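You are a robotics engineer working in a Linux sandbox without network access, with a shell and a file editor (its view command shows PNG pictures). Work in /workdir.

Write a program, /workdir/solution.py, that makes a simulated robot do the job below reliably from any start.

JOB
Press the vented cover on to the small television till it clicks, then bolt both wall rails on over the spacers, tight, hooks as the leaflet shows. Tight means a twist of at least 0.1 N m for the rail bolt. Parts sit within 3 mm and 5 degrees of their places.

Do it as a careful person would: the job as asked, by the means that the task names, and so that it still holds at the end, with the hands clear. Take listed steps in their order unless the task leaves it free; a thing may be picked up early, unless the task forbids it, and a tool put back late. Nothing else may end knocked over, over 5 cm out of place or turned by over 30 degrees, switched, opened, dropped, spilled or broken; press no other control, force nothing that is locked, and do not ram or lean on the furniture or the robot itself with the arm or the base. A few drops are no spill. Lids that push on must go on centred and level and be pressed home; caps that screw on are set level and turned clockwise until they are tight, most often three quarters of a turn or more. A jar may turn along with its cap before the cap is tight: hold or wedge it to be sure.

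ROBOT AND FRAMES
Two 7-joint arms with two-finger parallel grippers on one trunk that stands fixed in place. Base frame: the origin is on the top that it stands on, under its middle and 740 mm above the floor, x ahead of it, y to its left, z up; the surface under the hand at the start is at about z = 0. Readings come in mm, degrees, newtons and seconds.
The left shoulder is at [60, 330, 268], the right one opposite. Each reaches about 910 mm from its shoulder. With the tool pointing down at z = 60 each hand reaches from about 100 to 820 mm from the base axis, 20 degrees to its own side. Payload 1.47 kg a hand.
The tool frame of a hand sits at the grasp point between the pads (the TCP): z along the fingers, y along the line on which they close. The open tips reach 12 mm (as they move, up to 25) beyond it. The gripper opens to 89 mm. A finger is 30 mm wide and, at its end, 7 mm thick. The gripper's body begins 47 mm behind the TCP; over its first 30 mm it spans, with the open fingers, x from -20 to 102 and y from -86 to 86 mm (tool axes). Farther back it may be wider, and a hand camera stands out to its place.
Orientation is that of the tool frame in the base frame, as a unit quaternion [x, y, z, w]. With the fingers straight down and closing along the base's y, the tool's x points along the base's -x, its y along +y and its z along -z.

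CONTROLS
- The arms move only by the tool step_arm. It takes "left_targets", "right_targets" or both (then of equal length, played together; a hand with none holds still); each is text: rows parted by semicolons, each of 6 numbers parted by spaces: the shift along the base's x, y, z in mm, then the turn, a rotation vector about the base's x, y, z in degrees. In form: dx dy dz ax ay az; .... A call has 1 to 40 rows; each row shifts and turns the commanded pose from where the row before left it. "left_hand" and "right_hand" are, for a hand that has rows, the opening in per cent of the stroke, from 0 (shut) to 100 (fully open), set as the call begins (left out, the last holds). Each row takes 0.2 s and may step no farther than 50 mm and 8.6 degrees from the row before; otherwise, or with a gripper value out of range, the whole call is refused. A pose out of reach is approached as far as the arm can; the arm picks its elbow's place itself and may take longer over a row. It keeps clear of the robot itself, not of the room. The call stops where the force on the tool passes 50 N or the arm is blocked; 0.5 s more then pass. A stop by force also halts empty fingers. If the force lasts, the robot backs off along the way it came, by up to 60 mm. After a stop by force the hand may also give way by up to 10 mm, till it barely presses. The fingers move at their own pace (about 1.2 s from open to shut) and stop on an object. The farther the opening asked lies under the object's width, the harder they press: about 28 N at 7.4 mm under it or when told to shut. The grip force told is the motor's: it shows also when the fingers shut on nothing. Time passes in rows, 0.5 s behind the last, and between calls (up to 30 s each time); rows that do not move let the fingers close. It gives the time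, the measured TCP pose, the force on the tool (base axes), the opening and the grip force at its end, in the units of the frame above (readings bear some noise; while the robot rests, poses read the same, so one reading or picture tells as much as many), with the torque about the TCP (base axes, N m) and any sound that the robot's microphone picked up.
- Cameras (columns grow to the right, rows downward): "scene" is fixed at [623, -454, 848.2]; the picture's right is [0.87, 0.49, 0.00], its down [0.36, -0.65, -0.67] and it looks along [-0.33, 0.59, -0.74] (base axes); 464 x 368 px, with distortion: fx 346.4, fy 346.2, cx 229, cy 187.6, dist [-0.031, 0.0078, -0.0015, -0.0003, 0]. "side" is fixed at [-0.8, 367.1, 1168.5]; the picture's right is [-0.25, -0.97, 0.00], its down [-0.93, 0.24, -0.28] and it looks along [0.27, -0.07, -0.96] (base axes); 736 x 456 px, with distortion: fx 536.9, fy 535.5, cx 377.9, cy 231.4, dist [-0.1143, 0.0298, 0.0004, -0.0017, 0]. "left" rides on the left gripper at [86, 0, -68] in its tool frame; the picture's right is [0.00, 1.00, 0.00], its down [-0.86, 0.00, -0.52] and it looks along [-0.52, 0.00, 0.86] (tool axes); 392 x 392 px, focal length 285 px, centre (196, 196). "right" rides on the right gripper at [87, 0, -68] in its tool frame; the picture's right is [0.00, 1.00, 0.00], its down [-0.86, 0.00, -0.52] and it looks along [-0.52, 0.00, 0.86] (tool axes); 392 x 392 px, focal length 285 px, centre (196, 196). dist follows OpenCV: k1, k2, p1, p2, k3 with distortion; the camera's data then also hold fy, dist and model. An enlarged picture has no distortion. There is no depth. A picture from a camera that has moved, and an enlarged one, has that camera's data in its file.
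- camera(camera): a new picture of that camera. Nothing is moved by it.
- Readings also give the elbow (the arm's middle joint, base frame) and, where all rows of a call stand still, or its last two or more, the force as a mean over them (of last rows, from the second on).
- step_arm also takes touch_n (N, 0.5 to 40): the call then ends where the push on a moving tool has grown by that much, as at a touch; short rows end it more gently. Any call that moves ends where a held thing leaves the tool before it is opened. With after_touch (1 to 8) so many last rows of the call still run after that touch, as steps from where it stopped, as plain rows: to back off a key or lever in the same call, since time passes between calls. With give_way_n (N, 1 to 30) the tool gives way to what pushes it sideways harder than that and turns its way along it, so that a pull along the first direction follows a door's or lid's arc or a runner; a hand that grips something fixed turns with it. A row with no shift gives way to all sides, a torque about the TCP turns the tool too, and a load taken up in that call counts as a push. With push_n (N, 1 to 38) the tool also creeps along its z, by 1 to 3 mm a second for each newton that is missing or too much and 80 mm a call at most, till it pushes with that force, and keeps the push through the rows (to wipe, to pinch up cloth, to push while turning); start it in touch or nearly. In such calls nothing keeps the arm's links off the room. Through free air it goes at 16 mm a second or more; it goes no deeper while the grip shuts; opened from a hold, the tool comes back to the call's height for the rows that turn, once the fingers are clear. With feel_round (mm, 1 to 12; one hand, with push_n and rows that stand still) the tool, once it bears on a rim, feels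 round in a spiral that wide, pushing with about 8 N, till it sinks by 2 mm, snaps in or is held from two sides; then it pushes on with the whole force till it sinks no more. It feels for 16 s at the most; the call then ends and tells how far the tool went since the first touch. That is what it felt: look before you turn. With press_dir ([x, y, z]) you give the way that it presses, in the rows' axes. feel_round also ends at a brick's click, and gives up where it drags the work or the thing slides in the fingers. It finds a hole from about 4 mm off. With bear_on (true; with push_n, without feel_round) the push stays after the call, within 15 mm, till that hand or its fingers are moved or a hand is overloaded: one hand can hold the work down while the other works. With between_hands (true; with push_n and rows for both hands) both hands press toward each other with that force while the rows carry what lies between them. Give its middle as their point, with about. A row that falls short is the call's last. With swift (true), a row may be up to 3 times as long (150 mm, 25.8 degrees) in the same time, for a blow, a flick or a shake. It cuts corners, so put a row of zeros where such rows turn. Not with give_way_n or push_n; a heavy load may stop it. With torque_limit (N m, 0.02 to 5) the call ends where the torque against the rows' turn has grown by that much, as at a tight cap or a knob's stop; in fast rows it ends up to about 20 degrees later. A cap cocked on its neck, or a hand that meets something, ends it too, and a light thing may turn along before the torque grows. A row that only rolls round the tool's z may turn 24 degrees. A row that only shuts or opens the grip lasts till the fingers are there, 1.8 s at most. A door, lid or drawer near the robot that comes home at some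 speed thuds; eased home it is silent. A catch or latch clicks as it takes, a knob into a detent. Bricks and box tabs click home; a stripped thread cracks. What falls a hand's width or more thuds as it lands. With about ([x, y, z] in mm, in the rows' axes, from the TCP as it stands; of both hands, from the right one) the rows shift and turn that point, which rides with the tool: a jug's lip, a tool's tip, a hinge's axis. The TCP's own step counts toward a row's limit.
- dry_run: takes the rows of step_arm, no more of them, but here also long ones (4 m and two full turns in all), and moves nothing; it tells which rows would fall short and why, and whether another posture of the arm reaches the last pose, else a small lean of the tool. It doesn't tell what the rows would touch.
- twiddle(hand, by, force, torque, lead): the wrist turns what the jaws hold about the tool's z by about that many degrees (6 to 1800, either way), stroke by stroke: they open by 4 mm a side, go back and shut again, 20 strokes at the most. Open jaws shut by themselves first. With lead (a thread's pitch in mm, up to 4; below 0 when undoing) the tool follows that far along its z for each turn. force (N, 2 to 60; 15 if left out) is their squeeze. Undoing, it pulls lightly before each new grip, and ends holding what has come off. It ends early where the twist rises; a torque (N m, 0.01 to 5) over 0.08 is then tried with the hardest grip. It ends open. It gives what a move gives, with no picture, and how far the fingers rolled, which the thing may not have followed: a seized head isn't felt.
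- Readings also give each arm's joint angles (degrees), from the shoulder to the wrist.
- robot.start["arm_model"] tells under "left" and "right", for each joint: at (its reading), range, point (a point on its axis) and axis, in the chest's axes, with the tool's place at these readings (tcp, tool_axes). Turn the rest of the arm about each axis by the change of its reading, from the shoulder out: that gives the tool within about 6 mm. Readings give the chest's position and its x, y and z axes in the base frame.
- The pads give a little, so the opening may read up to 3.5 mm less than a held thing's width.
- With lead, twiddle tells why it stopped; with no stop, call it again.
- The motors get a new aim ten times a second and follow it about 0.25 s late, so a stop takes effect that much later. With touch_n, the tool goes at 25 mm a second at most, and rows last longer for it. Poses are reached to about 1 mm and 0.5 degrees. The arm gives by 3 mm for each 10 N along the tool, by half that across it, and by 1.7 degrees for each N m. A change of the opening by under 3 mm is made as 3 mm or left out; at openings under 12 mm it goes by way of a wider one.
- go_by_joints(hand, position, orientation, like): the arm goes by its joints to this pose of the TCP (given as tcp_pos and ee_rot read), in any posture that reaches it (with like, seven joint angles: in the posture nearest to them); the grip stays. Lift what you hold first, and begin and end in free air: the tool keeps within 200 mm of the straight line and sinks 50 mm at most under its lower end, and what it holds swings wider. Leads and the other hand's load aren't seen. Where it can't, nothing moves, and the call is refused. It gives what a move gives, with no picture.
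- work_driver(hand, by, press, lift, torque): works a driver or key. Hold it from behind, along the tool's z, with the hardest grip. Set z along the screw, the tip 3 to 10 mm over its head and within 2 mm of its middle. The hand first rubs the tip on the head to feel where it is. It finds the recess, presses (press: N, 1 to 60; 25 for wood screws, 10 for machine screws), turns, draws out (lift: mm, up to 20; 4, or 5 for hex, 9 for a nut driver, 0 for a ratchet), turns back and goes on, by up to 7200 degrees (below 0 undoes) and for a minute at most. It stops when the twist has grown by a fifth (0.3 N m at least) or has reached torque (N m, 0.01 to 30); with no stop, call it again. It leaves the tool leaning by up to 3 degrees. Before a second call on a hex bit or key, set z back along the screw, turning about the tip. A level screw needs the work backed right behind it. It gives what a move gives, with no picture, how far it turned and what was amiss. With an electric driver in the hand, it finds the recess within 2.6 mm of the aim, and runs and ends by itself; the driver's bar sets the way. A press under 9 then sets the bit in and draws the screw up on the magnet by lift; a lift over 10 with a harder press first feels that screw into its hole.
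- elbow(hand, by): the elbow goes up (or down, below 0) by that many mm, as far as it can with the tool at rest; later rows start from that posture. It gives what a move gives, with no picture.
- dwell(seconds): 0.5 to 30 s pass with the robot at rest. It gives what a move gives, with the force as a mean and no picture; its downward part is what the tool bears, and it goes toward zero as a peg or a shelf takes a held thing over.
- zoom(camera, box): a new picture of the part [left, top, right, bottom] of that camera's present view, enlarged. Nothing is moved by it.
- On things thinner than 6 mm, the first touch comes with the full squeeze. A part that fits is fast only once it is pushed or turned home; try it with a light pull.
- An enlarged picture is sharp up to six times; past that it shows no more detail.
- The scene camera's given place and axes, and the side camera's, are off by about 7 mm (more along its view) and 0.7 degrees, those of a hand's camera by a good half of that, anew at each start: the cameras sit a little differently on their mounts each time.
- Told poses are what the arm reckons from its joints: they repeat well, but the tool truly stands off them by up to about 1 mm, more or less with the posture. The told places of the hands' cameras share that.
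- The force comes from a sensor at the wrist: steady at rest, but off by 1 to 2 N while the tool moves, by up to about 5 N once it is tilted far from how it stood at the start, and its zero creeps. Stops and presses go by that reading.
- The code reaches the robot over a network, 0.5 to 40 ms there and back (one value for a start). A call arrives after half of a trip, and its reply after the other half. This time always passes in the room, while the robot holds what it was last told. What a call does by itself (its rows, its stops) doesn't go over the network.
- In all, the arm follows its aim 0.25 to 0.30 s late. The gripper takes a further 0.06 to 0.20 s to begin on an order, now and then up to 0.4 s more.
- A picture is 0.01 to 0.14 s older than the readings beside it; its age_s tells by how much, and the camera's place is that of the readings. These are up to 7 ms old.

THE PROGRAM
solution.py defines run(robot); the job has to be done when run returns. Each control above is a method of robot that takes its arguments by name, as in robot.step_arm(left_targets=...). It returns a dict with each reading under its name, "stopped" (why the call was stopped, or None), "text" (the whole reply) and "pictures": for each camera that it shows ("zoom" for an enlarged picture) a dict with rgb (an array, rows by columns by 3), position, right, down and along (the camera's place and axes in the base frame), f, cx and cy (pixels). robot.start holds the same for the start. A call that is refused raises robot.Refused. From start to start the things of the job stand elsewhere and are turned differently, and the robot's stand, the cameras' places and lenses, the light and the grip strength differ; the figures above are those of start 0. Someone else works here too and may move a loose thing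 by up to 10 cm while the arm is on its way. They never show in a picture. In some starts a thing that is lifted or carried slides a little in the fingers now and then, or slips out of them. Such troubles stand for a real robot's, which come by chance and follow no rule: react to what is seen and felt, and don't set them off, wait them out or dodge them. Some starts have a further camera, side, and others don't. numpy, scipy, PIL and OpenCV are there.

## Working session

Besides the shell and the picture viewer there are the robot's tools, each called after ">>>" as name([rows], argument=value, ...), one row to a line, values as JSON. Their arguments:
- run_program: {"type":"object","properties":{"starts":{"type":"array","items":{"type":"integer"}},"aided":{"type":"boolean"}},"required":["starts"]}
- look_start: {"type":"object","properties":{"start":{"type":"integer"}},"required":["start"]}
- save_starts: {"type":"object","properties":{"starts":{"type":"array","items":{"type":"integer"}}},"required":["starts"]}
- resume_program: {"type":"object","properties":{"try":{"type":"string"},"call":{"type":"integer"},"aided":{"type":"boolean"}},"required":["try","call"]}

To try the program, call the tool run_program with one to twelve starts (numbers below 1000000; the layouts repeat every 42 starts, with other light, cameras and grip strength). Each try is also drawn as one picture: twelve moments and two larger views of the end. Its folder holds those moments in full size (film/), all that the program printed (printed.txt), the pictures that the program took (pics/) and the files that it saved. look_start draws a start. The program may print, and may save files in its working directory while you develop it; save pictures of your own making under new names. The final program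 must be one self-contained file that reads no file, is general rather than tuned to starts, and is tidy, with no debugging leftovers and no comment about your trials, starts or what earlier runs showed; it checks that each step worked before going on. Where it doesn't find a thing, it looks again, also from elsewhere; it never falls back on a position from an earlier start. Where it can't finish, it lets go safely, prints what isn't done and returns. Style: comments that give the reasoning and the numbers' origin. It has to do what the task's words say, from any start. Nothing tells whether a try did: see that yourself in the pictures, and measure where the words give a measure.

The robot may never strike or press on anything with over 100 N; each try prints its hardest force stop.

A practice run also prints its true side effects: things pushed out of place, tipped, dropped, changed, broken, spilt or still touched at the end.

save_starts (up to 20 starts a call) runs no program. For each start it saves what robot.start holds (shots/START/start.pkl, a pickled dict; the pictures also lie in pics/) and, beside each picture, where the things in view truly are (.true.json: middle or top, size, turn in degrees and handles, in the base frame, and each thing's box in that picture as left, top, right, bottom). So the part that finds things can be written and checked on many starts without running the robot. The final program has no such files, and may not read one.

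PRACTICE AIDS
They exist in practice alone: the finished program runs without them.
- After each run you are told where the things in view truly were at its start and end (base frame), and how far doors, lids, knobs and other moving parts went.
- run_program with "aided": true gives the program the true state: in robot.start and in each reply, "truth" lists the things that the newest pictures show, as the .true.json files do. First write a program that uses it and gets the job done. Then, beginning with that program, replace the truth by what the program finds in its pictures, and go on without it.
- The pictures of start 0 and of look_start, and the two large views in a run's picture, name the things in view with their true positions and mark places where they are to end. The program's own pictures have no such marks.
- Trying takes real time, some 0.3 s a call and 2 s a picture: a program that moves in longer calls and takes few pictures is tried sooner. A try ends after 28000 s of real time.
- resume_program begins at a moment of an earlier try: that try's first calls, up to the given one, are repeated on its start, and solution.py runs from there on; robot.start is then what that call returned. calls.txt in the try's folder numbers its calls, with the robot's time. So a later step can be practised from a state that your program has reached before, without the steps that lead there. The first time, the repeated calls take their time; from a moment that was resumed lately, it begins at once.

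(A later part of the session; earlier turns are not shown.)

```bash
cd /workdir && cat src/p5_scout.py src/p7_job.py
```

```text
# -------------------------------------------------------------------------------- looking round

NEEDED = {"cover": 1, "spacer": 4, "rail": 2, "bolt": 4, "driver": 1}
# What shows from above at a boss as the work goes on is always a light ring or spot:
# (height, inner radius, outer radius). Of a spacer under a rail only a patch shows in the slot.
MARKS = {"boss": (BOSS_TOP, 2.6, 8.25), "spacer": (69.0, 3.2, 8.0), "rail": (69.0, 0, 5.5),
         "bolt": (80.0, 0, 5.5), "tight": (75.0, 0, 5.5)}


class Scout:
    """Finds the set and the parts, and keeps the picture of the room up to date."""

    def __init__(self, robot):
        self.link, self.room = Link(robot), Room()
        self.arms = [Arm(self.link, side, self.room) for side in ("right", "left")]
        self.arms[0].other, self.arms[1].other = self.arms[::-1]
        self.stages = ["boss"] * 4      # how far the work is at each boss
        self.tops = BOSSES.copy()       # where each spacer was seen on the set
        self.lost_at = None             # where a part was last missed
        self.failed = []                # (place, arm, tool pose) of grasps that did not work

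    def go(self, arm, q):
        arm.other.park()
        arm.travel(q)

    def view(self, arms, target, distance, turns=range(0, 360, 30), pitches=(20, 0)):
        """Point a camera at a place; `turns` count from the line from the arm's base to it."""
        options = []
        for arm in arms:
            turn, pitch = grid(turns, pitches)
            q, costs = arm.postures(*viewpoints(target, distance, bearing(target - arm.base) + turn, pitch))
            costs += abs(pitch - pitches[0]) / 20 + abs(q - arm.q).max(1) / 200 + 2 * arm.parked
            options += [(cost, arm, posture) for cost, posture in zip(costs, q) if np.isfinite(cost)]
        for _, arm, q in sorted(options, key=lambda option: option[0])[:3]:
            with suppress(Trouble):
                self.go(arm, q)
                return arm
        raise Trouble("no camera can be brought there")

    def find_tv(self):
        """Find the set by its circuit board and bosses, from high over the bench."""
        arm = self.arms[0]
        for y in (0, -150, 120, -60):
            with suppress(Trouble):
                self.view([arm], np.array([350.0, y, 0]), 640, (150, 180, 210), (31, 20))
            board = find_board(arm.picture([0, 0, PICTURE, PICTURE]))
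            if board is not None:
                frame = level(*board[:2], BOSS_TOP)
                scores, places = ring_scores(arm.look(frame.p, 230), frame, 110, *MARKS["boss"][1:])
                # The set lies as in the leaflet's view from above, its foot toward the robot.
                square, score = find_square([scores] * 4, places, range(-30, 31))
                if score > 0.4:
                    self.room.tv = square * level(0, 0, -BOSS_TOP)
                    arm.other.parked = False
                    return
        raise Trouble("the television was not found")

    def calibrate(self, arm):
        """Look at the bosses from all round: the camera's true mounting makes the views agree."""
        top, shots = self.room.tv([0, 0, BOSS_TOP]), []
        # Turning the hand shows the mount's shift; changing slant and distance tells it from its tilt.
        for turn, pitch, distance, aside in [
                (330, 25, 250, 60), (280, 0, 190, 0), (240, 20, 280, -80), (180, -12, 200, 0),
                (180, 10, 260, 80), (130, 25, 200, 0), (90, -5, 260, -70), (30, 15, 200, 0)]:
            target = top + spin(UP, bearing(top - arm.base) + turn) @ [0, aside, 0]
            with suppress(Trouble):
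                self.view([arm], target, distance, [turn], (pitch, pitch / 2, 0))
                shots.append(arm.look(top, 190))
        for rough in (True, False):
            sightings = []
            for shot in shots:
                square = self.room.tv * level(0, 0, BOSS_TOP)
                if rough:   # the mount is least sure along the view, which changes the square's size
                    maps = [ring_scores(shot, square.shifted(z * UP), 90, *MARKS["boss"][1:])
                            for z in range(-18, 19, 6)]
                    square, _ = max((find_square([scores] * 4, places, range(-3, 4)) for scores, places in maps),
                                    key=lambda result: result[1])
                for i, boss in enumerate(BOSSES):
                    reach = 3.5 if rough else 1.5
                    pose, agreement = fit(shot, BOSS, square * Pose(boss), [reach, reach, 0, 0, 0, 0], 1.0)
                    if agreement > 0.6:
                        sightings.append((shot, i, shot.project(pose.p)))
            if len(sightings) < 14:     # of 32; fewer cannot be trusted to fix ten unknowns
                raise Trouble(f"the {arm.side} camera does not see the bosses")
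            arm.camera_error, self.room.tv, spread = calibrate(sightings, self.room.tv)
        note("cal", arm.side, len(sightings), round(spread, 2), "err", arm.camera_error.round(3).tolist(), "tv", np.r_[self.room.tv.p, self.room.tv.yaw].round(2).tolist())
        if spread > 1.0:    # more than the error of the arm's told poses
            raise Trouble(f"the {arm.side} camera's views do not agree")

    def mark(self, boss, stage=None):
        """Where the mark at a boss ought to be."""
        return self.room.tv(BOSSES[boss] + MARKS[stage or self.stages[boss]][0] * UP)

    def find_mark(self, arm, boss, stage=None, reach=4.0):
        """Where it is, as this arm's camera sees it from here; None if it is not within reach."""
        stage = stage or self.stages[boss]
        place = self.mark(boss, stage)
        shot = arm.look(place, 26 + 2 * reach)
        if stage == "rail":
            found = (find_slot(shot, Pose(place, self.room.tv.R)) or (None, None))[1]
        else:
            found = find_ring(shot, place, *MARKS[stage][1:], reach)
        note("mark", boss, stage, None if found is None else (found - place)[:2].round(1))
        return found

    def find_tv_again(self):
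        """Measure the set anew after it has been shifted; what is fitted to it has gone along."""
        old = self.room.tv
        for distance, half in ((300, 90), (480, 180)):
            arm = self.view([a for a in self.arms if not a.held], old([0, 0, 70]), distance, pitches=(31, 20))
            shot = arm.panorama()
            maps = [ring_scores(shot, old * level(0, 0, height), half, inner, outer)
                    for height, inner, outer in map(MARKS.get, self.stages)]
            square, _ = find_square([scores for scores, _ in maps], maps[0][1], np.arange(-20, 20, 0.5))
            self.room.tv = level(*square.p[:2], 0, square.yaw)
            seen = [(boss, place) for boss in range(4) if (place := self.find_mark(arm, boss)) is not None]
            note("again", len(seen), (self.room.tv.p - old.p).round(1), round(self.room.tv.yaw - old.yaw, 1))
            if len(seen) >= 3:
                self.room.tv = match(BOSSES[[boss for boss, _ in seen]], np.array([place for _, place in seen]))
                for thing in self.room.things:
                    if thing.fitted:
                        thing.pose = self.room.tv * old.inverse() * thing.pose
                return
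            self.room.tv = old
        raise Trouble("the television was not found again")

    def failures(self, thing):
        return [(arm, tool) for place, arm, tool in self.failed if norm(place - thing.middle()) < 15]

    def loose(self, kind):
        """The things of a kind that are on the bench, those that gave the least trouble first."""
        held = [arm.held for arm in self.arms]
        things = [t for t in self.room.things if t.kind == kind and not t.fitted and t not in held]
        return sorted(things, key=lambda thing: len(self.failures(thing)))

    def scan(self, shot, close_up=False):
        """Bring the list of things up to date with a picture of the bench."""
        view, things = BenchView(shot, self.room), self.room.things
        fixed = [arm.held for arm in self.arms] + [t for t in things if t.fitted]
        things[:] = [t for t in things if t in fixed or t.on_set or not view.is_gone(t)]
        for new in view.things():
            new.certain = close_up
            near = 16 if new.small else 25
            same = [t for t in things if t not in fixed and t.kind != "tool block"
                    and (t.kind == "driver") == (new.kind == "driver")
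                    and norm((t.middle() - new.middle())[:2]) < (near if t.kind == new.kind else 12)]
            if new.kind == "other":
                known = [p for t in things for p in t.prisms()]
                if not known or prism_gaps(new.pose.p, known) > 8:
                    things.append(new)
            elif same:
                old = same[0]
                if old.on_set:
                    continue
                # From afar or aslant a part that stands can seem to lie.
                doubtful = new.toppled and not old.toppled and old.kind != "other"
                votes = new.votes + old.votes * np.sign(old.pose.R[:, 0] @ new.pose.R[:, 0])
                old.votes = abs(votes)
                settled = old.certain and norm((old.middle() - new.middle())[:2]) < 5
                if votes >= 0 and (close_up or not (doubtful or settled)):
                    old.kind, old.pose, old.shape, old.certain = new.kind, new.pose, new.shape, close_up
            else:
                if new.kind in ("driver", "cover", "bolt block"):      # there is but one
                    gone = (new.kind, "tool block") if new.kind == "driver" else (new.kind,)
                    things[:] = [t for t in things if t.kind not in gone or t in fixed]
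                things.append(new)
                if new.kind == "driver":
                    things.append(Thing("tool block", new.pose * level(0, 0, -6)))
        return view

    def has_all(self, *kinds):
        return all(sum(thing.kind == kind for thing in self.room.things) >= NEEDED[kind] for kind in kinds)

    def survey(self, kinds, near=None, looks=14):
        """Look over the bench, each time at what is least seen, till no part of these kinds is missing."""
        tv = self.room.tv
        cells = tv(np.column_stack(grid(range(-360, 360, 24), range(-600, 601, 24), [0.0])))
        standing = self.room.furniture() + self.arms[0].column() + self.arms[1].column()
        cells = cells[self.room.on_bench(cells) & (prism_gaps(cells + UP, standing) > 0)]
        weights = np.ones(len(cells)) if near is None else 0.03 + np.exp(-norm((cells - near)[:, :2]) / 90)
        lookouts = []
        for arm in self.arms:
            x, y, turn, height, pitch = grid(range(160, 560, 120), range(-420, 421, 140),
                                             (90, 180, 270), (400, 540), (31, 12))
            targets = np.c_[x, tv.p[1] + y, 0 * x]
            p, R = viewpoints(targets, height, bearing(targets - arm.base) + turn, pitch)
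            q, costs = arm.postures(p, R, [0])
            for i in np.flatnonzero(costs < 3):
                u, v, depth = arm.camera(Pose(p[i], R[i])).inverse()(cells).T
                u, v = abs(u / depth), v / depth    # the view spans 0.69; the fingers hide its lower corners
                lookouts.append((arm, q[i], costs[i], (u < 0.6) & (abs(v) < 0.6) & ((v < 0.15) | (u < 0.3))))
        for _ in range(looks):
            if self.has_all(*kinds):
                return
            gains = [weights[seen].sum() / (1 + 0.1 * cost + 0.5 * arm.parked + abs(q - arm.q).max() / 1000)
                     for arm, q, cost, seen in lookouts]
            arm, q, _, seen = lookouts.pop(int(np.argmax(gains)))
            with suppress(Trouble):
                self.go(arm, q)
                view = self.scan(arm.panorama())
                bare = view.shot.sample(view.shot.project(cells[None]), view.strange)[0] < 0.5
                weights[seen] *= np.where(bare[seen], 0.15, 0.5)
                note("survey", arm.side, arm.pose.p.round(), {k: len(self.loose(k)) for k in (*NEEDED, "bolt block", "other")})

    def search_set(self, kind, near):
        """Look for a part on the set and its mat, where its colour does not tell it."""
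        place = self.room.tv(np.clip(self.room.tv.inverse()(near), [-110, -200, 35], [110, 200, 35]))
        arm = self.view(self.arms, place, 400, pitches=(31, 25))
        shots = [arm.panorama()]
        for side in (-1, 1):
            with suppress(Trouble):
                shots.append(self.view([arm], place, 330, side * np.arange(60, 180, 30), (0, 10)).panorama())
        known = [thing for thing in self.room.things if thing.kind == kind]
        if len(shots) > 1 and (thing := find_fallen([blanked(shot, known) for shot in shots], kind, place)):
            self.room.things.append(thing)

    def find_lost(self, kind):
        """Look for a missing part, first where it was last had and then everywhere."""
        near = self.room.tv.p if self.lost_at is None else self.lost_at
        self.survey([kind], near, looks=1)
        for place in (near, self.room.tv([0, 120, 0]), self.room.tv([0, -120, 0])):
            if not self.has_all(kind) and kind != "driver" and norm((place - self.room.tv.p)[:2]) < 380:
                with suppress(Trouble):
                    self.search_set(kind, place)
            self.survey([kind], near, looks=5)


# -------------------------------------------------------------------------------------- the job

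# Height of each part's underside in its place; a bolt first rests on its thread, 5 mm short of tight.
SEAT = {"cover": 36.5, "spacer": BOSS_TOP, "rail": 69.0, "bolt": 54.0}
ATTEMPTS = 8            # for each step: enough for three different grips


def hears(reply, *sounds):
    return any(line.startswith("heard") and sound in line for line in reply["text"].splitlines() for sound in sounds)


class Job(Handler):
    """The steps of the job. Each checks its own result and raises Trouble if that is not right."""

    def seat(self, kind, *bosses):
        """The pose of a part in its place, midway between these bosses."""
        return self.room.tv * Pose(BOSSES[list(bosses)].mean(0) + SEAT[kind] * UP)

    def uncover(self, arm, boss):
        """Move the hand that is over a boss so that its camera can see the mark there."""
        eye = arm.camera().p - self.mark(boss)
        aside = norm(eye[:2])
        if aside < 45:      # a leaning hand has its camera right over what it holds
            arm.move(arm.aim.shifted(20 * np.cross(arm.aim.R[:, 1], UP)))
        elif self.stages[boss] == "rail" and eye[2] < 1.3 * aside:      # the hook is in the way
            arm.rise(1.3 * aside - eye[2])

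    def sight(self, arm, boss, reach=6.0):
        """The level shift from where the mark at a boss ought to be to where this camera sees it.

        The arm's errors differ with its posture, so each place is measured from right over it.
        """
        place = self.find_mark(arm, boss, reach=reach)
        if place is None:
            raise Shifted("the television is not where it was")
        return place - self.mark(boss)

    def seated_top(self, arm, kind, boss, seat):
        """The top of the spacer or bolt in a seat, or None if it does not show there.

        The camera looks aslant, so one that stands too high shows aside: a spacer on the rim of its
        well by 2.7 mm, a bolt that is not in its hole by 9.
        """
        top = self.find_mark(arm, boss, kind)
        return top if top is not None and norm((top - seat.p)[:2]) < {"spacer": 2.2, "bolt": 5}[kind] else None

    def has_dropped_in(self, kind, boss):
        """Look whether a part that went missing right over its seat is in it after all."""
        seat = self.seat(kind, boss)
        if self.lost_at is None or norm((self.lost_at - seat.p)[:2]) > 30:
            return False
        arm = self.view(self.arms, self.mark(boss, kind), 180, pitches=(0, -8))
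        if self.seated_top(arm, kind, boss, seat) is None:
            return False
        self.room.things[:] = [t for t in self.room.things if t.kind != kind or norm(t.pose.p - seat.p) > 10]
        self.room.things.append(Thing(kind, seat, fitted=True))
        self.stages[boss], self.lost_at = kind, None
        return True

    def fit_cover(self):
        seat = self.seat("cover", 0, 1, 2, 3)
        arm = self.fetch("cover", [seat])
        self.bring(arm, seat)
        self.hold_at(arm, seat, 14)
        self.lower(arm, seat, 2, 6)
        note("cover touch", round(arm.load.p[2] - seat.p[2], 1))
        # Push fits take up to 24 N. If 35 do nothing, the cover rests on something: feel for its seat.
        snapped = any(hears(arm.press(force, **options), "snap", "click")
                      for force, options in ((10, {}), (30, {}), (35, {}), (8, {"feel_round": 4}), (35, {})))
        note("cover", round(arm.load.p[2] - seat.p[2], 1), snapped, arm.read("ft_force"))
        self.check_hold(arm)
        if not snapped:
            arm.rise(10, stride=3)      # the arm's give under that push
            arm.aim = arm.pose
            if not arm.rise(10, stride=1, touch_n=8)["stopped"]:    # it came along with a light pull
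                raise Shifted("the cover did not snap on")
        arm.held.fitted = True
        self.let_go(arm, seat, arm.width + 14, 60)

    def fit_spacer(self, boss):
        if self.has_dropped_in("spacer", boss):
            return
        arm = self.fetch("spacer", [self.seat("spacer", boss)])
        seat = self.bring(arm, self.seat("spacer", boss))
        # Its well in the cover is 4.5 mm deep. Fingers that land first would feel like the rim.
        if arm.fingertips() - arm.load.p[2] < 4:
            self.set_down(arm)
            raise Trouble("the spacer had slid too far up the fingers")
        self.uncover(arm, boss)
        seat = seat.shifted(self.sight(arm, boss))
        self.hold_at(arm, seat, 12)
        height = self.lower(arm, seat, 1, 3)
        note("spacer touch", round(height, 1))
        if height > 2.7:    # on the rim
            arm.press(6, feel_round=3)
            self.check_hold(arm)
            note("spacer felt", round(arm.load.p[2] - seat.p[2], 1))
            if arm.load.p[2] - seat.p[2] > 2.7:
                raise Trouble("the spacer does not go into its well")
        thing, width = arm.held, arm.width
        thing.fitted = True
        tool = self.let_go(arm, seat, 26, 40)
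        top = self.seated_top(arm, "spacer", boss, seat)
        if top is None:
            self.close_on(arm, thing, tool, width, 26)
            raise Shifted("the spacer does not sit in its well")
        self.stages[boss] = "spacer"
        # Pressing and feeling can shift the set a little; the four spacers tell where it now is.
        self.tops[boss] = self.room.tv.inverse()(top)
        if all(stage == "spacer" for stage in self.stages):
            self.room.tv = self.room.tv * match(BOSSES, self.tops)

    def fit_rail(self, *bosses):
        seat = self.seat("rail", *bosses)
        arm = self.fetch("rail", [seat])
        self.bring(arm, seat)
        # Held 45 mm aside, the rail leaves the spacer under the camera in view.
        aside = seat.R[:, 1] * (45 + abs(arm.grip.p[1])) * np.sign(seat.inverse()(arm.base)[1])
        self.hold_at(arm, seat.shifted(aside), OVER_SEAT["rail"], within=2)
        aim = seat.shifted(self.sight(arm, min(bosses, key=lambda b: norm(self.mark(b) - arm.camera().p))))
        self.hold_at(arm, aim, OVER_SEAT["rail"], within=2)
        self.hold_at(arm, aim, 14)
        thing, width, opening = arm.held, arm.width, max(arm.width + 8, 16)
        for _ in range(4):
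            self.lower(arm, aim, 1, 3)
            note("rail touch", round(arm.load.p[2] - aim.p[2], 1))
            thing.fitted = True
            tool = self.let_go(arm, seat, opening, 90)
            error = self.rail_error(arm, bosses)
            # The bolts will pull the rail into line, but along it their slots leave 3 mm of play.
            note("rail error", error and (error.p[:2].round(1), round(error.yaw, 2)))
            if error and abs(error.p[0]) < 1.4 and abs(error.p[1]) + abs(error.R[1, 0]) * 50 < 1.1:
                for boss in bosses:
                    self.stages[boss] = "rail"
                return
            arm.move(tool.shifted(20 * UP))
            self.close_on(arm, thing, tool, width, opening)
            if error is None:
                raise Shifted("the rail's slots are not over the spacers")
            aim = level(*arm.load.p[:2], seat.p[2], arm.load.yaw) * error.inverse()
            arm.rise(4, stride=2)
            self.hold_at(arm, aim, 4, within=0.25)
        raise Trouble("the rail does not stay in its place")

    def rail_error(self, arm, bosses):
        """A rail's pose as counted from the bores of its two spacers, or None where they do not show."""
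        offsets = []
        for boss in bosses:
            place = Pose(self.mark(boss, "rail"), self.room.tv.R)
            found = find_slot(arm.look(place.p, 36), place)
            if not found:
                return None
            offsets.append(np.subtract(*found) @ place.R)
        ends = BOSSES[list(bosses)] * [1, 0, 0]
        return match(ends, ends + offsets)

    def fit_bolt(self, boss):
        if self.has_dropped_in("bolt", boss):
            return
        arm = self.fetch("bolt", [self.seat("bolt", boss)])
        seat = self.bring(arm, self.seat("bolt", boss))
        place = Pose(self.mark(boss), self.room.tv.R)
        self.uncover(arm, boss)
        found = find_slot(arm.look(place.p, 36), place)
        if not found:
            raise Shifted("the slot for the bolt is not where it was")
        slot, bore = found
        seat = seat.shifted(bore - place.p)
        # The slot is only 1 mm wider than the bolt: go in at its middle and draw the rail into line.
        self.hold_at(arm, seat.shifted(0.7 * ((slot - bore) @ place.R[:, 1]) * place.R[:, 1]), 21)
        height = self.lower(arm, seat, 1, 2.5)
        note("bolt touch", round(height, 1), (bore - place.p)[:2].round(1))
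        # The spacer stops it at 15, the rail's floor at 17. Under 11 it is in the bore, and only the
        # fingers have landed: it drops once let go.
        if 11 < height < 16:
            self.hold_at(arm, seat, height + 0.5, within=0.3)
            height = self.lower(arm, seat, 1, 2.5)
            note("bolt touch 2", round(height, 1))
        if height > 11:
            arm.press(4, feel_round=3)
            self.check_hold(arm)
            note("bolt felt", round(arm.load.p[2] - seat.p[2], 1))
            if arm.load.p[2] - seat.p[2] > 11:
                raise Trouble("the bolt does not go into its hole")
        # Opened by 3 mm, the fingers are still 1 mm clear of the rail's walls.
        thing = arm.held
        thing.fitted = True
        self.let_go(arm, seat, 14, 40)
        if self.seated_top(arm, "bolt", boss, seat) is None:
            self.room.things.remove(thing)
            self.lost_at = seat.p
            raise Trouble("the bolt is not in its hole")
        self.stages[boss] = "bolt"

    def tighten(self, boss):
        heads = [self.room.tv * Pose(place + MARKS["bolt"][0] * UP) for place in BOSSES]
        arm = self.fetch("driver", heads)
        head = self.bring(arm, heads[boss])
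        head = head.shifted(self.sight(arm, boss, reach=12))
        self.hold_at(arm, head, 6, within=0.7)
        # The bolt needs about five turns. The driver's clutch then slips, far over the 0.1 N m asked
        # for, with the bit 2.7 mm in the head.
        reply = self.link("work_driver", hand=arm.side, by=3600, press=12, lift=4)
        arm.aim = arm.pose
        tool, depth = arm.pose, MARKS["tight"][0] - arm.load.p[2]
        note("drive", round(head.tilt, 1), round(depth, 1), (arm.load.p - head.p)[:2].round(1), arm.read("wrist_torque"), [l for l in reply["text"].split("\n") if l.startswith(("heard", "stopped"))])
        arm.move(arm.aim * level(0, 0, -7), stride=0.7)     # eased out: a jerk can drag the set along
        arm.rise(OVER_SEAT["driver"], stride=10)
        arm.aim = arm.pose
        self.measure_grip(arm)      # the driver may have slid in the fingers on its way down
        depth = max(depth, MARKS["tight"][0] - (tool * arm.grip).p[2])
        # On a loose bolt the depth would be -2.3. Two degrees of rock in the fingers look like 3 mm.
        if "twist has grown" not in reply["text"] or depth < -1:
            raise Trouble("the bolt was not driven home")
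        self.stages[boss] = "tight"

    def put_driver_back(self):
        for arm in self.arms:
            if arm.held:
                self.set_down(arm)

    def persist(self, step, *arguments):
        """Try a step till it works, with a fresh look or a fresh grip after each failure."""
        reason = None
        for attempt in range(ATTEMPTS):
            try:
                return step(*arguments)
            except Exception as trouble:    # also a fit that fails on a useless picture
                if isinstance(trouble, Missing) and isinstance(reason, Missing):
                    raise
                reason = trouble
                note("TROUBLE", step.__name__, arguments, trouble if isinstance(trouble, Trouble) else "CRASH " + traceback.format_exc()[-600:])
                peek(None)
            with suppress(Trouble):
                self.back_off()
            with suppress(Exception):
                if isinstance(reason, Shifted):
                    self.find_tv_again()
                for arm in self.arms:
                    if arm.held and attempt % 3 == 2:
                        self.set_down(arm)
        raise reason

    def back_off(self):
        """Draw the hands up from the work."""
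        for arm in self.arms:
            with suppress(Trouble):
                self.check_hold(arm)
            lowest = arm.load.p[2] if arm.held else arm.fingertips()
            if lowest < 110:
                arm.rise(8, stride=2)
                arm.rise(110 - lowest, stride=15)
                arm.aim = arm.pose
                self.check_hold(arm)

    def clear_hands(self):
        """Leave what is still held where it is safe, and fold the arms away."""
        for arm in self.arms:
            with suppress(Exception):
                if arm.held:
                    self.set_down(arm)
            with suppress(Trouble):
                if arm.held and arm.held.kind != "driver":      # let go on its tip, that would topple
                    arm.put_down()
                arm.park()

    def prepare(self):
        for arm in self.arms:       # clear of the driver and the leaflet, wherever they are
            arm.rise(max(1.0, 330 - arm.pose.p[2]))
        self.find_tv()
        for arm in self.arms:
            self.calibrate(arm)

    def find_parts(self):
        self.survey(NEEDED)
        if not self.has_all("driver"):      # it stands so high that no hand may go low till it is found
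            raise Missing("the electric driver was not found")
        self.room.surveyed = True

    def run(self):
        steps = [("find the television", self.prepare), ("find the parts", self.find_parts),
                 ("press the cover on", self.fit_cover)]
        steps += [(f"set spacer {i + 1}", self.fit_spacer, i) for i in range(4)]
        steps += [("lay the left rail", self.fit_rail, 2, 3), ("lay the right rail", self.fit_rail, 0, 1)]
        steps += [(f"put in bolt {i + 1}", self.fit_bolt, i) for i in range(4)]
        steps += [(f"tighten bolt {i + 1}", self.tighten, i) for i in range(4)]
        steps += [("put the driver back", self.put_driver_back)]
        try:
            while steps:
                self.persist(*steps[0][1:])
                steps.pop(0)
            print("Done: the cover is on and both rails are bolted tight.")
        except Exception as trouble:        # whatever it was, the hands still have to come clear
            print(f"Stopped, as {trouble}. Not done:", ", ".join(name for name, *_ in steps))
        self.clear_hands()


def run(robot):
    Job(robot).run()
```

```bash
cd /workdir && cat src/p6_handle.py
```

```text
# -------------------------------------------------------------------------------- taking things

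# How far back along the fingers the hand first looks at a part, and where it measures it again.
HOVER = {"cover": 150.0, "spacer": 90.0, "rail": 140.0, "bolt": 80.0, "driver": 110.0}
NEAR = {"cover": 40.0, "spacer": 30.0, "rail": 40.0, "bolt": 30.0, "driver": 80.0}
# How far over its place a part arrives: clear of all that can be on the set by then.
OVER_SEAT = {"cover": 55.0, "spacer": 50.0, "rail": 60.0, "bolt": 55.0, "driver": 30.0}
# For a look at a held part: the height on it to aim at, the width to take in, and the fit's grain.
IN_HAND = {"cover": (15, 400, 1.3), "spacer": (5, 44, 0.5), "rail": (15, 400, 1.3),
           "bolt": (11, 50, 0.5), "driver": (100, 60, 0.7)}


@dataclass
class Grasp:
    """A planned way to take a thing."""

    arm: Arm
    thing: Thing
    tool: Pose          # in the thing's frame
    width: float        # of the thing between the pads
    opening: float      # of the fingers on their way in
    q: np.ndarray       # the posture from which the hand goes in


def grips(thing):
    """The ways to take a thing: (tool pose in its frame, width held, opening, cost).

    The fingers close level, but may lean about that line where the hand has no room upright.
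    """
    pitches = [0] if thing.kind == "driver" else [0, 10, -10, 20, -20, 30, -30, 40, -40]
    # Turns of the hand, places in x and in y, width, opening, the height of the fingers' lowest
    # corner (as low as lets them stay clear of the cover or the rail at the part's seat) and cost.
    ways = {
        "cover": [((0, 180), [0], [0], 36, 54, 25.0, 0), ((90, 270), [5], [0], 70, 84, 25.0, 1)],
        "spacer": [(range(0, 360, 15), [0], [0], 16, 28, 6.0, 0)],
        # A rail that lies right beside something can still be taken by its other wall.
        "rail": [((0, 180), [0, -25, 25, -50], [0], 34, 42, 2.0, 0), ((0, 180), [0], [-16, 16], 2, 16, 5.0, 5)],
        "bolt": [(range(0, 360, 15), [0], [0], 11, 24, 18.5, 0)],
        # The red end of the direction bar, at +y, would hide the bit from the camera.
        "driver": [((0, 90, 180), [0], [0], 42, 64, 157.0, 0)],
    }[thing.kind]
    for yaws, xs, ys, width, opening, low, cost in ways:
        for yaw, x, y, pitch in product(yaws, xs, ys, pitches):
            R = down(yaw, pitch)
            # A leaning pad is a V that points down, so hold a small part close to its corner.
            inset = max(4, 15 - abs(pitch) / 2) if thing.small else 15
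            on_pad = [-np.sign(pitch) * (15 - inset), 0, finger_reach(width)]
            height = low + inset * abs(np.sin(np.radians(pitch)))
            awkward = abs(x) / 25 + abs(pitch) / 8 + (pitch < 0) * abs(pitch) / 25
            yield Pose([x, y, height] - R @ on_pad, R), width, opening, cost + awkward


def edge_grips(thing):
    """The ways to take a spacer or bolt from right beside something, with the hand leaning away.

    The part is held near the pads' upper corner, so that little of them sticks out behind it.
    Their lower corner is then 1.5 mm over the bench at least, but too low for the part's seat.
    """
    width, height = {"spacer": (16, 11.5), "bolt": (11, 24.0)}[thing.kind]
    for yaw, pitch in product(range(0, 360, 15), [15, -15, 25, -25, 33, -33, 45]):
        lean = np.radians(abs(pitch))
        inset = min(25, (height - 1.5 - 3 * np.cos(lean)) / np.sin(lean))
        on_pad = [-np.sign(pitch) * (15 - inset), 0, finger_reach(width) - 3]
        R = down(yaw, pitch)
        yield Pose(height * UP - R @ on_pad, R), width, width + 10, abs(pitch) / 25


def righting_grips(thing):
    """The ways to take a toppled spacer or bolt such that a quarter turn of the hand stands it up.

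    The hand lies nearly flat either when it takes the part or when it sets it down. The places
    given for a corner of the pads keep them 1.3 mm over the bench both times.
    """
    width, ways = {"spacer": (16, [(180, 70, 15, (6.7, 0, 29.5)), (0, -20, -15, (6.7, 0, 11.6))]),
                   "bolt": (11, [(180, 60, 15, (4.8, 0, 27.5)), (0, -20, -15, (4.2, 0, 22.0))])}[thing.kind]
    for rank, (yaw, pitch, corner, place) in enumerate(ways):
        R = down(yaw, pitch)
        yield Pose(place - R @ [corner, 0, finger_reach(width)], R), width, width + 14, rank


def lying_grips(thing):
    """The ways to take a toppled spacer or bolt only to lay it where there is room to stand it up."""
    width, thickest = {"spacer": (16, 7), "bolt": (11, 24)}[thing.kind]
    for yaw, pitch in product([0, 180], [0, 15, -15, 30, -30, 45]):
        R = down(yaw, pitch)
        on_pad = [-np.sign(pitch) * 12, 0, finger_reach(width)]
        tool = Pose([thickest, 0, 1.3 + 3 * abs(R[2, 0])] - R @ on_pad, R)
        yield lying(thing.kind, 0).inverse() * tool, width, width + 10, 10 + abs(pitch) / 8


def held_as(kind, grip):
    """A part's pose in the tool frame; a round part's x is turned into the fingers' middle plane."""
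    if kind not in ("spacer", "bolt"):
        return grip
    return grip * level(0, 0, 0, bearing(grip.R[1, :2] @ [[0, -1], [1, 0]]))


def seat_options(kind, seat):
    """The poses that will do for a part. Fingers that hold a bolt have to lie along the rail."""
    turns = {"spacer": range(0, 360, 30), "bolt": (0, 180), "driver": range(0, 360, 30)}.get(kind, (0,))
    return [seat * level(0, 0, 0, yaw) for yaw in turns]


def stack(poses):
    return np.array([pose.p for pose in poses]), np.array([pose.R for pose in poses])


def held_outline(kind, eye):
    """The edges of a part between the fingers that show from `eye`, in the part's frame."""
    toward = bearing(eye)
    near, far = (toward - 60, toward + 60), (toward + 120, toward + 240)
    if kind == "spacer":
        return np.r_[circle(8, 14 * UP, 0, 14, near), circle(8, 14 * UP, 0, 18, far),
                     circle(3.2, 14 * UP, 0, 20), circle(8, 0, 0, 18, near)]
    if kind == "bolt":
        return np.r_[circle(5.5, 22 * UP, 0, 12, near), circle(4.4, 26 * UP, 0, 24),
                     circle(2.95, 1.1 * UP, 0, 20, (toward - 80, toward + 80))]
    if kind == "cover":
        return np.r_[pierced(cover_holes(0), eye, 2), oblong(0, 80, 85, 23, 0, 5)]
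    if kind == "rail":
        return np.r_[pierced(rail_slots(0, 2), eye, 2), oblong(90, 10, 15, 26, 1)]
    # The lower edge of the driver's blue body; the bit itself mirrors whatever is round it.
    return moved(line([21, -13, 116.7], [21, 13, 116.7], 1, 16), level(0, 0, 0, 90 * round(toward / 90)))


class Handler(Scout):
    """Takes parts from the bench, carries them and puts them down."""

    def plan_grasp(self, thing, options, seats=()):
        """The best of these ways to take a thing, by an arm that can also bring it to all `seats`."""
        p, R = stack([thing.pose * option[0] for option in options])
        openings = np.array([option[2] for option in options])
        best = (np.inf, None)
        for arm in self.arms:
            if norm(thing.pose.p - arm.base) > 850:
                continue
            costs = np.array([option[3] for option in options]) + 0.7 * arm.parked
            for tried, tool in self.failures(thing):
                # Shun the spot where the fingers were, and more so the same hand within 25 degrees.
                alike = (norm(p - tool.p) < 20) & (abs(R[:, :, 1] @ tool.R[:, 1]) > 0.9)
                costs += alike * (1 + 2 * (tried is arm) * ((R * tool.R).sum((1, 2)) > 2.8))
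            hovers = np.zeros((len(options), 7))
            for opening in np.unique(openings):
                some = openings == opening
                hovers[some], cost = self.plan_approach(arm, thing, p[some], R[some], opening)
                costs[some] += cost
            onward = {}
            for i in np.argsort(costs):
                if costs[i] >= best[0]:
                    break
                tool, width, opening, _ = options[i]
                grip = held_as(thing.kind, tool.inverse())
                key = tuple(np.r_[grip.p, grip.R[0]].round(1))
                if key not in onward:
                    onward[key] = max((self.plan_seat(arm, thing, grip, width, seat)[2] for seat in seats), default=0)
                if costs[i] + onward[key] < best[0]:
                    best = (costs[i] + onward[key], Grasp(arm, thing, tool, width, opening, hovers[i]))
        return best[1]

    def plan_approach(self, arm, thing, p, R, opening):
        """For each tool pose at a thing: the posture to start from, and the cost of the way in."""
        around = dict(opening=opening, ignore=[thing], snug=True)
        q, costs = arm.postures(p, R, **around)
        for back in np.array([0.3, 0.6, 1.0]) * HOVER[thing.kind]:
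            live = np.flatnonzero(np.isfinite(costs))
            if len(live):
                q[live], reached = arm.chain.solve(p[live] - back * R[live, :, 2], R[live], q[live])
                costs[live[~reached | (arm.gaps(q[live], with_other=False, **around) < 6)]] = np.inf
        return q, costs + arm.chain.strain(q) / 2

    def plan_seat(self, arm, thing, grip, width, seat):
        """The best of a part's allowed poses in a seat: (that pose, the posture over it, cost)."""
        options = seat_options(thing.kind, seat)
        extra = np.zeros(len(options))
        if thing.kind == "driver":      # at full stretch the bit may lean a little toward the arm
            axis = np.cross(UP, arm.base - seat.p * [1, 1, 0])
            leans = [0, 1.5, 3]
            extra = np.repeat(leans, len(options))
            options = [Pose(o.p, spin(axis / norm(axis), lean) @ o.R) for lean in leans for o in options]
        p, R = stack([option * grip.inverse() for option in options])
        # A grasp is chosen to leave room at the seat, but once made is not given up for a millimetre.
        clearance, least_gap = (4, 0) if arm.held else (0, 6)
        q, costs = arm.postures(p + clearance * UP, R, least_gap=least_gap, opening=width, ignore=[thing], snug=True)
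        q, reached = arm.chain.solve(p + OVER_SEAT[thing.kind] * UP, R, q)
        costs = np.where(reached, costs + extra + arm.chain.strain(q) / 2 + abs(q - arm.q)[:, 6] / 400, np.inf)
        return options[costs.argmin()], q[costs.argmin()], costs.min()

    def measure(self, arm, thing):
        """Measure a thing on the bench from close by; False if it is not where it was."""
        if thing.kind == "driver":
            found = BenchView(arm.look(thing.pose([0, 0, 220]), 90), self.room).drivers()
            pose, agreement = (found[0].pose, 1) if found else (None, 0)
        elif thing.on_set:
            shot = arm.look(thing.middle(), 60 if thing.small else 260)
            found, agreement = refine_on_set([shot], thing, [3, 3, 0, 0, 0, 2], 0.8 if thing.small else 1.5)
            pose = found.pose
        else:
            view = BenchView(arm.look(thing.middle(), 60 if thing.small else 260), self.room)
            pose, agreement = view.refine(thing, 4 if thing.small else 6)
            if thing.kind == "cover":       # from close by its ends may be out of view, but not its holes
                pose, _ = fit(view.shot, cover_holes(-1), pose, [6, 6, 0, 0, 0, 0], 1.3)
            note("bore", round(view.bore(replace(thing, pose=pose)), 2), round(agreement, 2))
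            if view.bore(replace(thing, pose=pose)) < -0.5:      # it does not stand or lie as it seemed to
                agreement = 0
        note("measure", thing.kind, round(agreement, 2), None if pose is None else (pose.p - thing.pose.p).round(1))
        if agreement < 0.5 or norm(pose.p - thing.pose.p) > 6:
            return False
        thing.pose = pose
        return True

    def take(self, grasp):
        """Go to a thing, make sure of its place on the way down, grip it and lift it."""
        arm, thing, planned = grasp.arm, grasp.thing, grasp.thing.pose
        self.failed.append((thing.middle(), arm, planned * grasp.tool))
        self.go(arm, grasp.q)
        hover, self.lost_at = arm.aim, planned.p
        if thing.kind != "driver":
            self.scan(arm.picture([0, 0, PICTURE, PICTURE]))
        moved_by = norm(thing.pose(25 * np.eye(3)) - planned(25 * np.eye(3))).max()
        if thing not in self.room.things or moved_by > 8 or not self.measure(arm, thing):
            seen = thing.pose
            if thing.small:
                self.scan(arm.look(thing.middle(), 80), close_up=True)
            if thing in self.room.things and thing.pose is seen is planned:
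                self.room.things.remove(thing)
            raise Trouble(f"the {thing.kind} is not where it was")
        tool, near = thing.pose * grasp.tool, level(0, 0, -NEAR[thing.kind])
        if np.isinf(self.plan_approach(arm, thing, *stack([tool]), grasp.opening)[1][0]) or not arm.can_move(tool):
            raise Trouble(f"the hand has no room at the {thing.kind}")
        try:
            arm.move(tool * near, opening=grasp.opening)
            if not self.measure(arm, thing):
                raise Trouble(f"the {thing.kind} has been moved")
            tool = thing.pose * grasp.tool
            arm.settle(tool * near)
            self.close_on(arm, thing, Pose(tool.p + arm.aim.p - (tool * near).p, tool.R), grasp.width, grasp.opening)
        except Trouble:
            arm.move(arm.aim * level(0, 0, -NEAR[thing.kind]))
            arm.move(hover)
            if thing.kind != "driver":
                self.scan(arm.picture([0, 0, PICTURE, PICTURE]))
            raise
        self.failed.pop()
        arm.home, self.lost_at = thing.pose, None
        note("grip", thing.kind, arm.side, arm.opening, (tool.p - arm.pose.p).round(1), round(180 - tool.tilt))
        arm.grip = held_as(thing.kind, Pose(arm.pose.p, tool.R).inverse() * thing.pose)
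        arm.grip.p[1] = grasp.tool.inverse().p[1]       # the fingers have centred it
        if thing.kind not in ("cover", "rail") and not thing.toppled:
            self.measure_grip(arm, lifted=False)
        arm.move(arm.aim * level(0, 0, -HOVER[thing.kind]))
        self.measure_grip(arm)

    def close_on(self, arm, thing, tool, width, opening):
        """Feel the way to a tool pose and grip the thing that should be there."""
        arm.move(tool, touch_n=7)
        if norm(arm.pose.p - tool.p) > 3:
            raise Trouble(f"the fingers were held up on the way to the {thing.kind}")
        arm.set_opening(0)
        if not max(width - 4, SHUT) < arm.opening < width + 2:      # the pads give by up to 3.5 mm
            arm.set_opening(opening)
            raise Trouble(f"the {thing.kind} is not between the fingers")
        arm.held, arm.width, thing.fitted = thing, arm.opening, False

    def fetch(self, kind, seats):
        """Have a part of this kind in a hand that can bring it to all `seats`; gives that arm."""
        for arm in self.arms:
            if arm.held:
                return arm
        if not self.loose(kind) or self.lost_at is not None and not self.has_all(kind):
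            self.find_lost(kind)
        if not self.loose(kind):
            raise Missing(f"no {kind} is to be found")
        small = kind in ("spacer", "bolt")
        for second_look in (False, True):
            for thing in self.loose(kind) if second_look else ():
                with suppress(Trouble):     # from afar a part may seem toppled or hemmed in when it is not
                    arm = self.view(self.arms, thing.middle(), 260, pitches=(10, 25, -8, -20))
                    self.scan(arm.panorama())
                    if small:
                        self.scan(arm.look(thing.middle(), 80), close_up=True)
            for thing in self.loose(kind):
                if not (thing.toppled or small and len(self.failures(thing)) > 1):
                    if grasp := self.plan_grasp(thing, list(grips(thing)), seats):
                        self.take(grasp)
                        return grasp.arm
        for thing in self.loose(kind) if small else ():
            ways = (righting_grips, lying_grips) if thing.toppled else (edge_grips, grips)
            if grasp := self.plan_grasp(thing, [option for way in ways for option in way(thing)]):
                self.take(grasp)
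                self.set_down(grasp.arm)
                raise Trouble(f"a {kind} had first to be moved to a free spot")
        raise Trouble(f"no hand can take a {kind}")

    def check_hold(self, arm):
        """Notice a part that has left the fingers: they have then shut, unless they caught an edge of it."""
        if arm.held and arm.opening < max(arm.width - 3, SHUT):
            thing, arm.held, self.lost_at = arm.held, None, arm.pose.p
            self.room.things.remove(thing)
            arm.step([STILL] * 2)       # time for them to come to rest
            if arm.opening > SHUT and arm.read("finger_force") > 10:
                arm.put_down()
            raise Trouble(f"the {thing.kind} slipped out of the fingers")

    def measure_grip(self, arm, lifted=True):
        """Look how a part sits in the fingers.

        Till it is lifted its height is known, and the picture tells how far along the pads it is.
        From then on it can slide down and tip. One picture cannot tell that from a slide along the
        pads, which its weight does not cause.
        """
        self.check_hold(arm)
        kind, load = arm.held.kind, arm.load
        height, width, grain = IN_HAND[kind]
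        shot = arm.look(load(height * UP), width)
        if kind == "driver":
            shot = shot.showing(150 + 80 * np.log((shot.rgb[..., 2] + 8) / (shot.rgb[..., 0] + 8)).clip(0, 1))
        # A frame in the middle of the pads with the part's z and the line on which they close.
        across, upward = np.array([0.0, 1, 0]), arm.grip.R[:, 2]
        pad = Pose([0, 0, 18], np.c_[np.cross(across, upward), across, upward])
        outline = moved(held_outline(kind, load.inverse()(shot.camera.p)), pad.inverse() * arm.grip)
        spans = [0, 0.5, 10, 0, 8, 0] if lifted else [2.5, 0.5, 0, 0, 0, 0]
        if kind == "driver":            # one edge tells one thing
            spans = [0, 0, 14, 0, 0, 0] if lifted else [3, 0, 0, 0, 0, 0]
        pose, agreement = fit(shot, outline, shot.tool * pad, spans, grain)
        if lifted:      # a glint can pass for an edge: a far-off fit has to be clearly the better one
            close_by = fit(shot, outline, shot.tool * pad, np.minimum(spans, grain), grain)
            pose, agreement = close_by if close_by[1] > agreement - 0.1 else (pose, agreement)
        change = (shot.tool * pad).inverse() * pose
        note("in hand", kind, int(lifted), change.p.round(1), round(turn_between(np.eye(3), change.R)[1], 1), round(agreement, 2))
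        # Less than three grains is no slide, but the error of this measurement.
        slid = norm(change(outline[:, :3]) - outline[:, :3]).mean() > 3 * grain
        if agreement > 0.5 and (slid or not lifted):
            arm.grip = pad * change * pad.inverse() * arm.grip
        peek(arm)

    def bring(self, arm, seat):
        """Carry what an arm holds to over its seat; gives the pose that it is to have there."""
        seat, q, cost = self.plan_seat(arm, arm.held, arm.grip, arm.width, seat)
        if np.isinf(cost):
            self.set_down(arm)
            raise Trouble("the part sat in the fingers so that it could not be brought to its place")
        self.go(arm, q)
        self.measure_grip(arm)
        return seat

    def hold_at(self, arm, seat, height, within=0.4):
        arm.settle((seat * arm.grip.inverse()).shifted(height * UP), within)
        self.check_hold(arm)

    def lower(self, arm, seat, stride, force):
        """Lower the held part till it touches; gives how far over its seat it still is."""
        arm.rise(seat.p[2] - arm.load.p[2] - 1.5, stride=stride, touch_n=force)
        self.check_hold(arm)
        return arm.load.p[2] - seat.p[2]

    def let_go(self, arm, pose, opening, height):
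        """Leave the held thing at `pose` and draw the hand straight up; gives where the hand was."""
        tool = arm.pose
        arm.held.pose, arm.held = pose, None
        arm.set_opening(opening)
        arm.rise(height, stride=20)
        arm.aim = arm.pose
        return tool

    def resting_places(self, arm):
        """Poses in which the held thing could be left, the best first.

        That is where it was taken from, but for a small part a free spot: upright if the grip
        allows it, else lying such that it can then be stood up.
        """
        thing = arm.held
        if not thing.small:
            yield arm.home
            return
        spots = arm.home.p * [1, 1, 0] + np.column_stack(grid(*[range(-400, 401, 50)] * 2, [0]))
        room = np.minimum(prism_gaps(spots, self.room.prisms([thing])),
                          prism_gaps(spots, arm.column() + arm.other.column()) - 55)
        usable = self.room.on_bench(spots, 80) & (spots[:, 0] > 100) & (room > 45)
        spots = spots[usable][np.argsort((norm(spots - arm.home.p) - 2 * room.clip(0, 120))[usable])]
        yield from (level(*spot) for spot in spots[:16])
        for spot in spots[:6] if thing.toppled else ():
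            for yaw in range(0, 360, 45):
                place = level(*spot) * lying(thing.kind, yaw)
                if self.plan_grasp(replace(thing, pose=place), list(righting_grips(thing))):
                    yield place

    def set_down(self, arm):
        """Put the held thing on the bench, or the driver into its block."""
        thing, opening = arm.held, arm.width + 12
        spins = range(0, 360, 30) if thing.small else [0]
        for rest in self.resting_places(arm):
            places = [rest * level(0, 0, 0, yaw) for yaw in spins if rest.tilt < 20 or yaw % 180 == 0]
            q, costs = self.plan_approach(arm, thing, *stack([place * arm.grip.inverse() for place in places]), opening)
            if np.isfinite(costs.min()):
                break
        else:
            raise Trouble(f"the {thing.kind} cannot be set down")
        place = places[costs.argmin()]
        self.go(arm, q[costs.argmin()])
        self.measure_grip(arm)
        if thing.kind == "driver":
            rest = self.sheathe(arm, place)
        else:
            self.hold_at(arm, place, 15, within=2)
            self.lower(arm, place, 1, 2.5)
        thing.certain, thing.on_set = False, thing.on_set and not thing.small
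        tool = self.let_go(arm, rest, opening, NEAR[thing.kind] + 20)
        if not thing.small:     # another grip may do better than the one given up
            self.failed.append((thing.middle(), arm, tool))

    def sheathe(self, arm, home):
        """Put the driver's bit into the hole in its block, which is 4.8 mm in radius and 64 deep."""
        mouth = home([0, 0, 64])
        for reach in (5, 50):
            hole = find_ring(arm.look(mouth, 30 + 2 * reach), mouth, 4.8, 0, reach)
            note("hole", None if hole is None else (hole - mouth).round(1))
            if hole is not None:
                break
        else:
            raise Trouble("the hole in the driver's block was not found")
        home = home.shifted(hole - mouth)
        self.hold_at(arm, home, 70, within=0.6)
        if self.lower(arm, home, 4, 5) > 6:     # the tip or the bit's shoulder is on the rim
            arm.press(5, feel_round=4)
            self.lower(arm, home, 4, 8)
        note("home", arm.load.p[2] - home.p[2])
        if arm.load.p[2] - home.p[2] > 6:
            raise Trouble("the driver does not go into its block")
        return home
```

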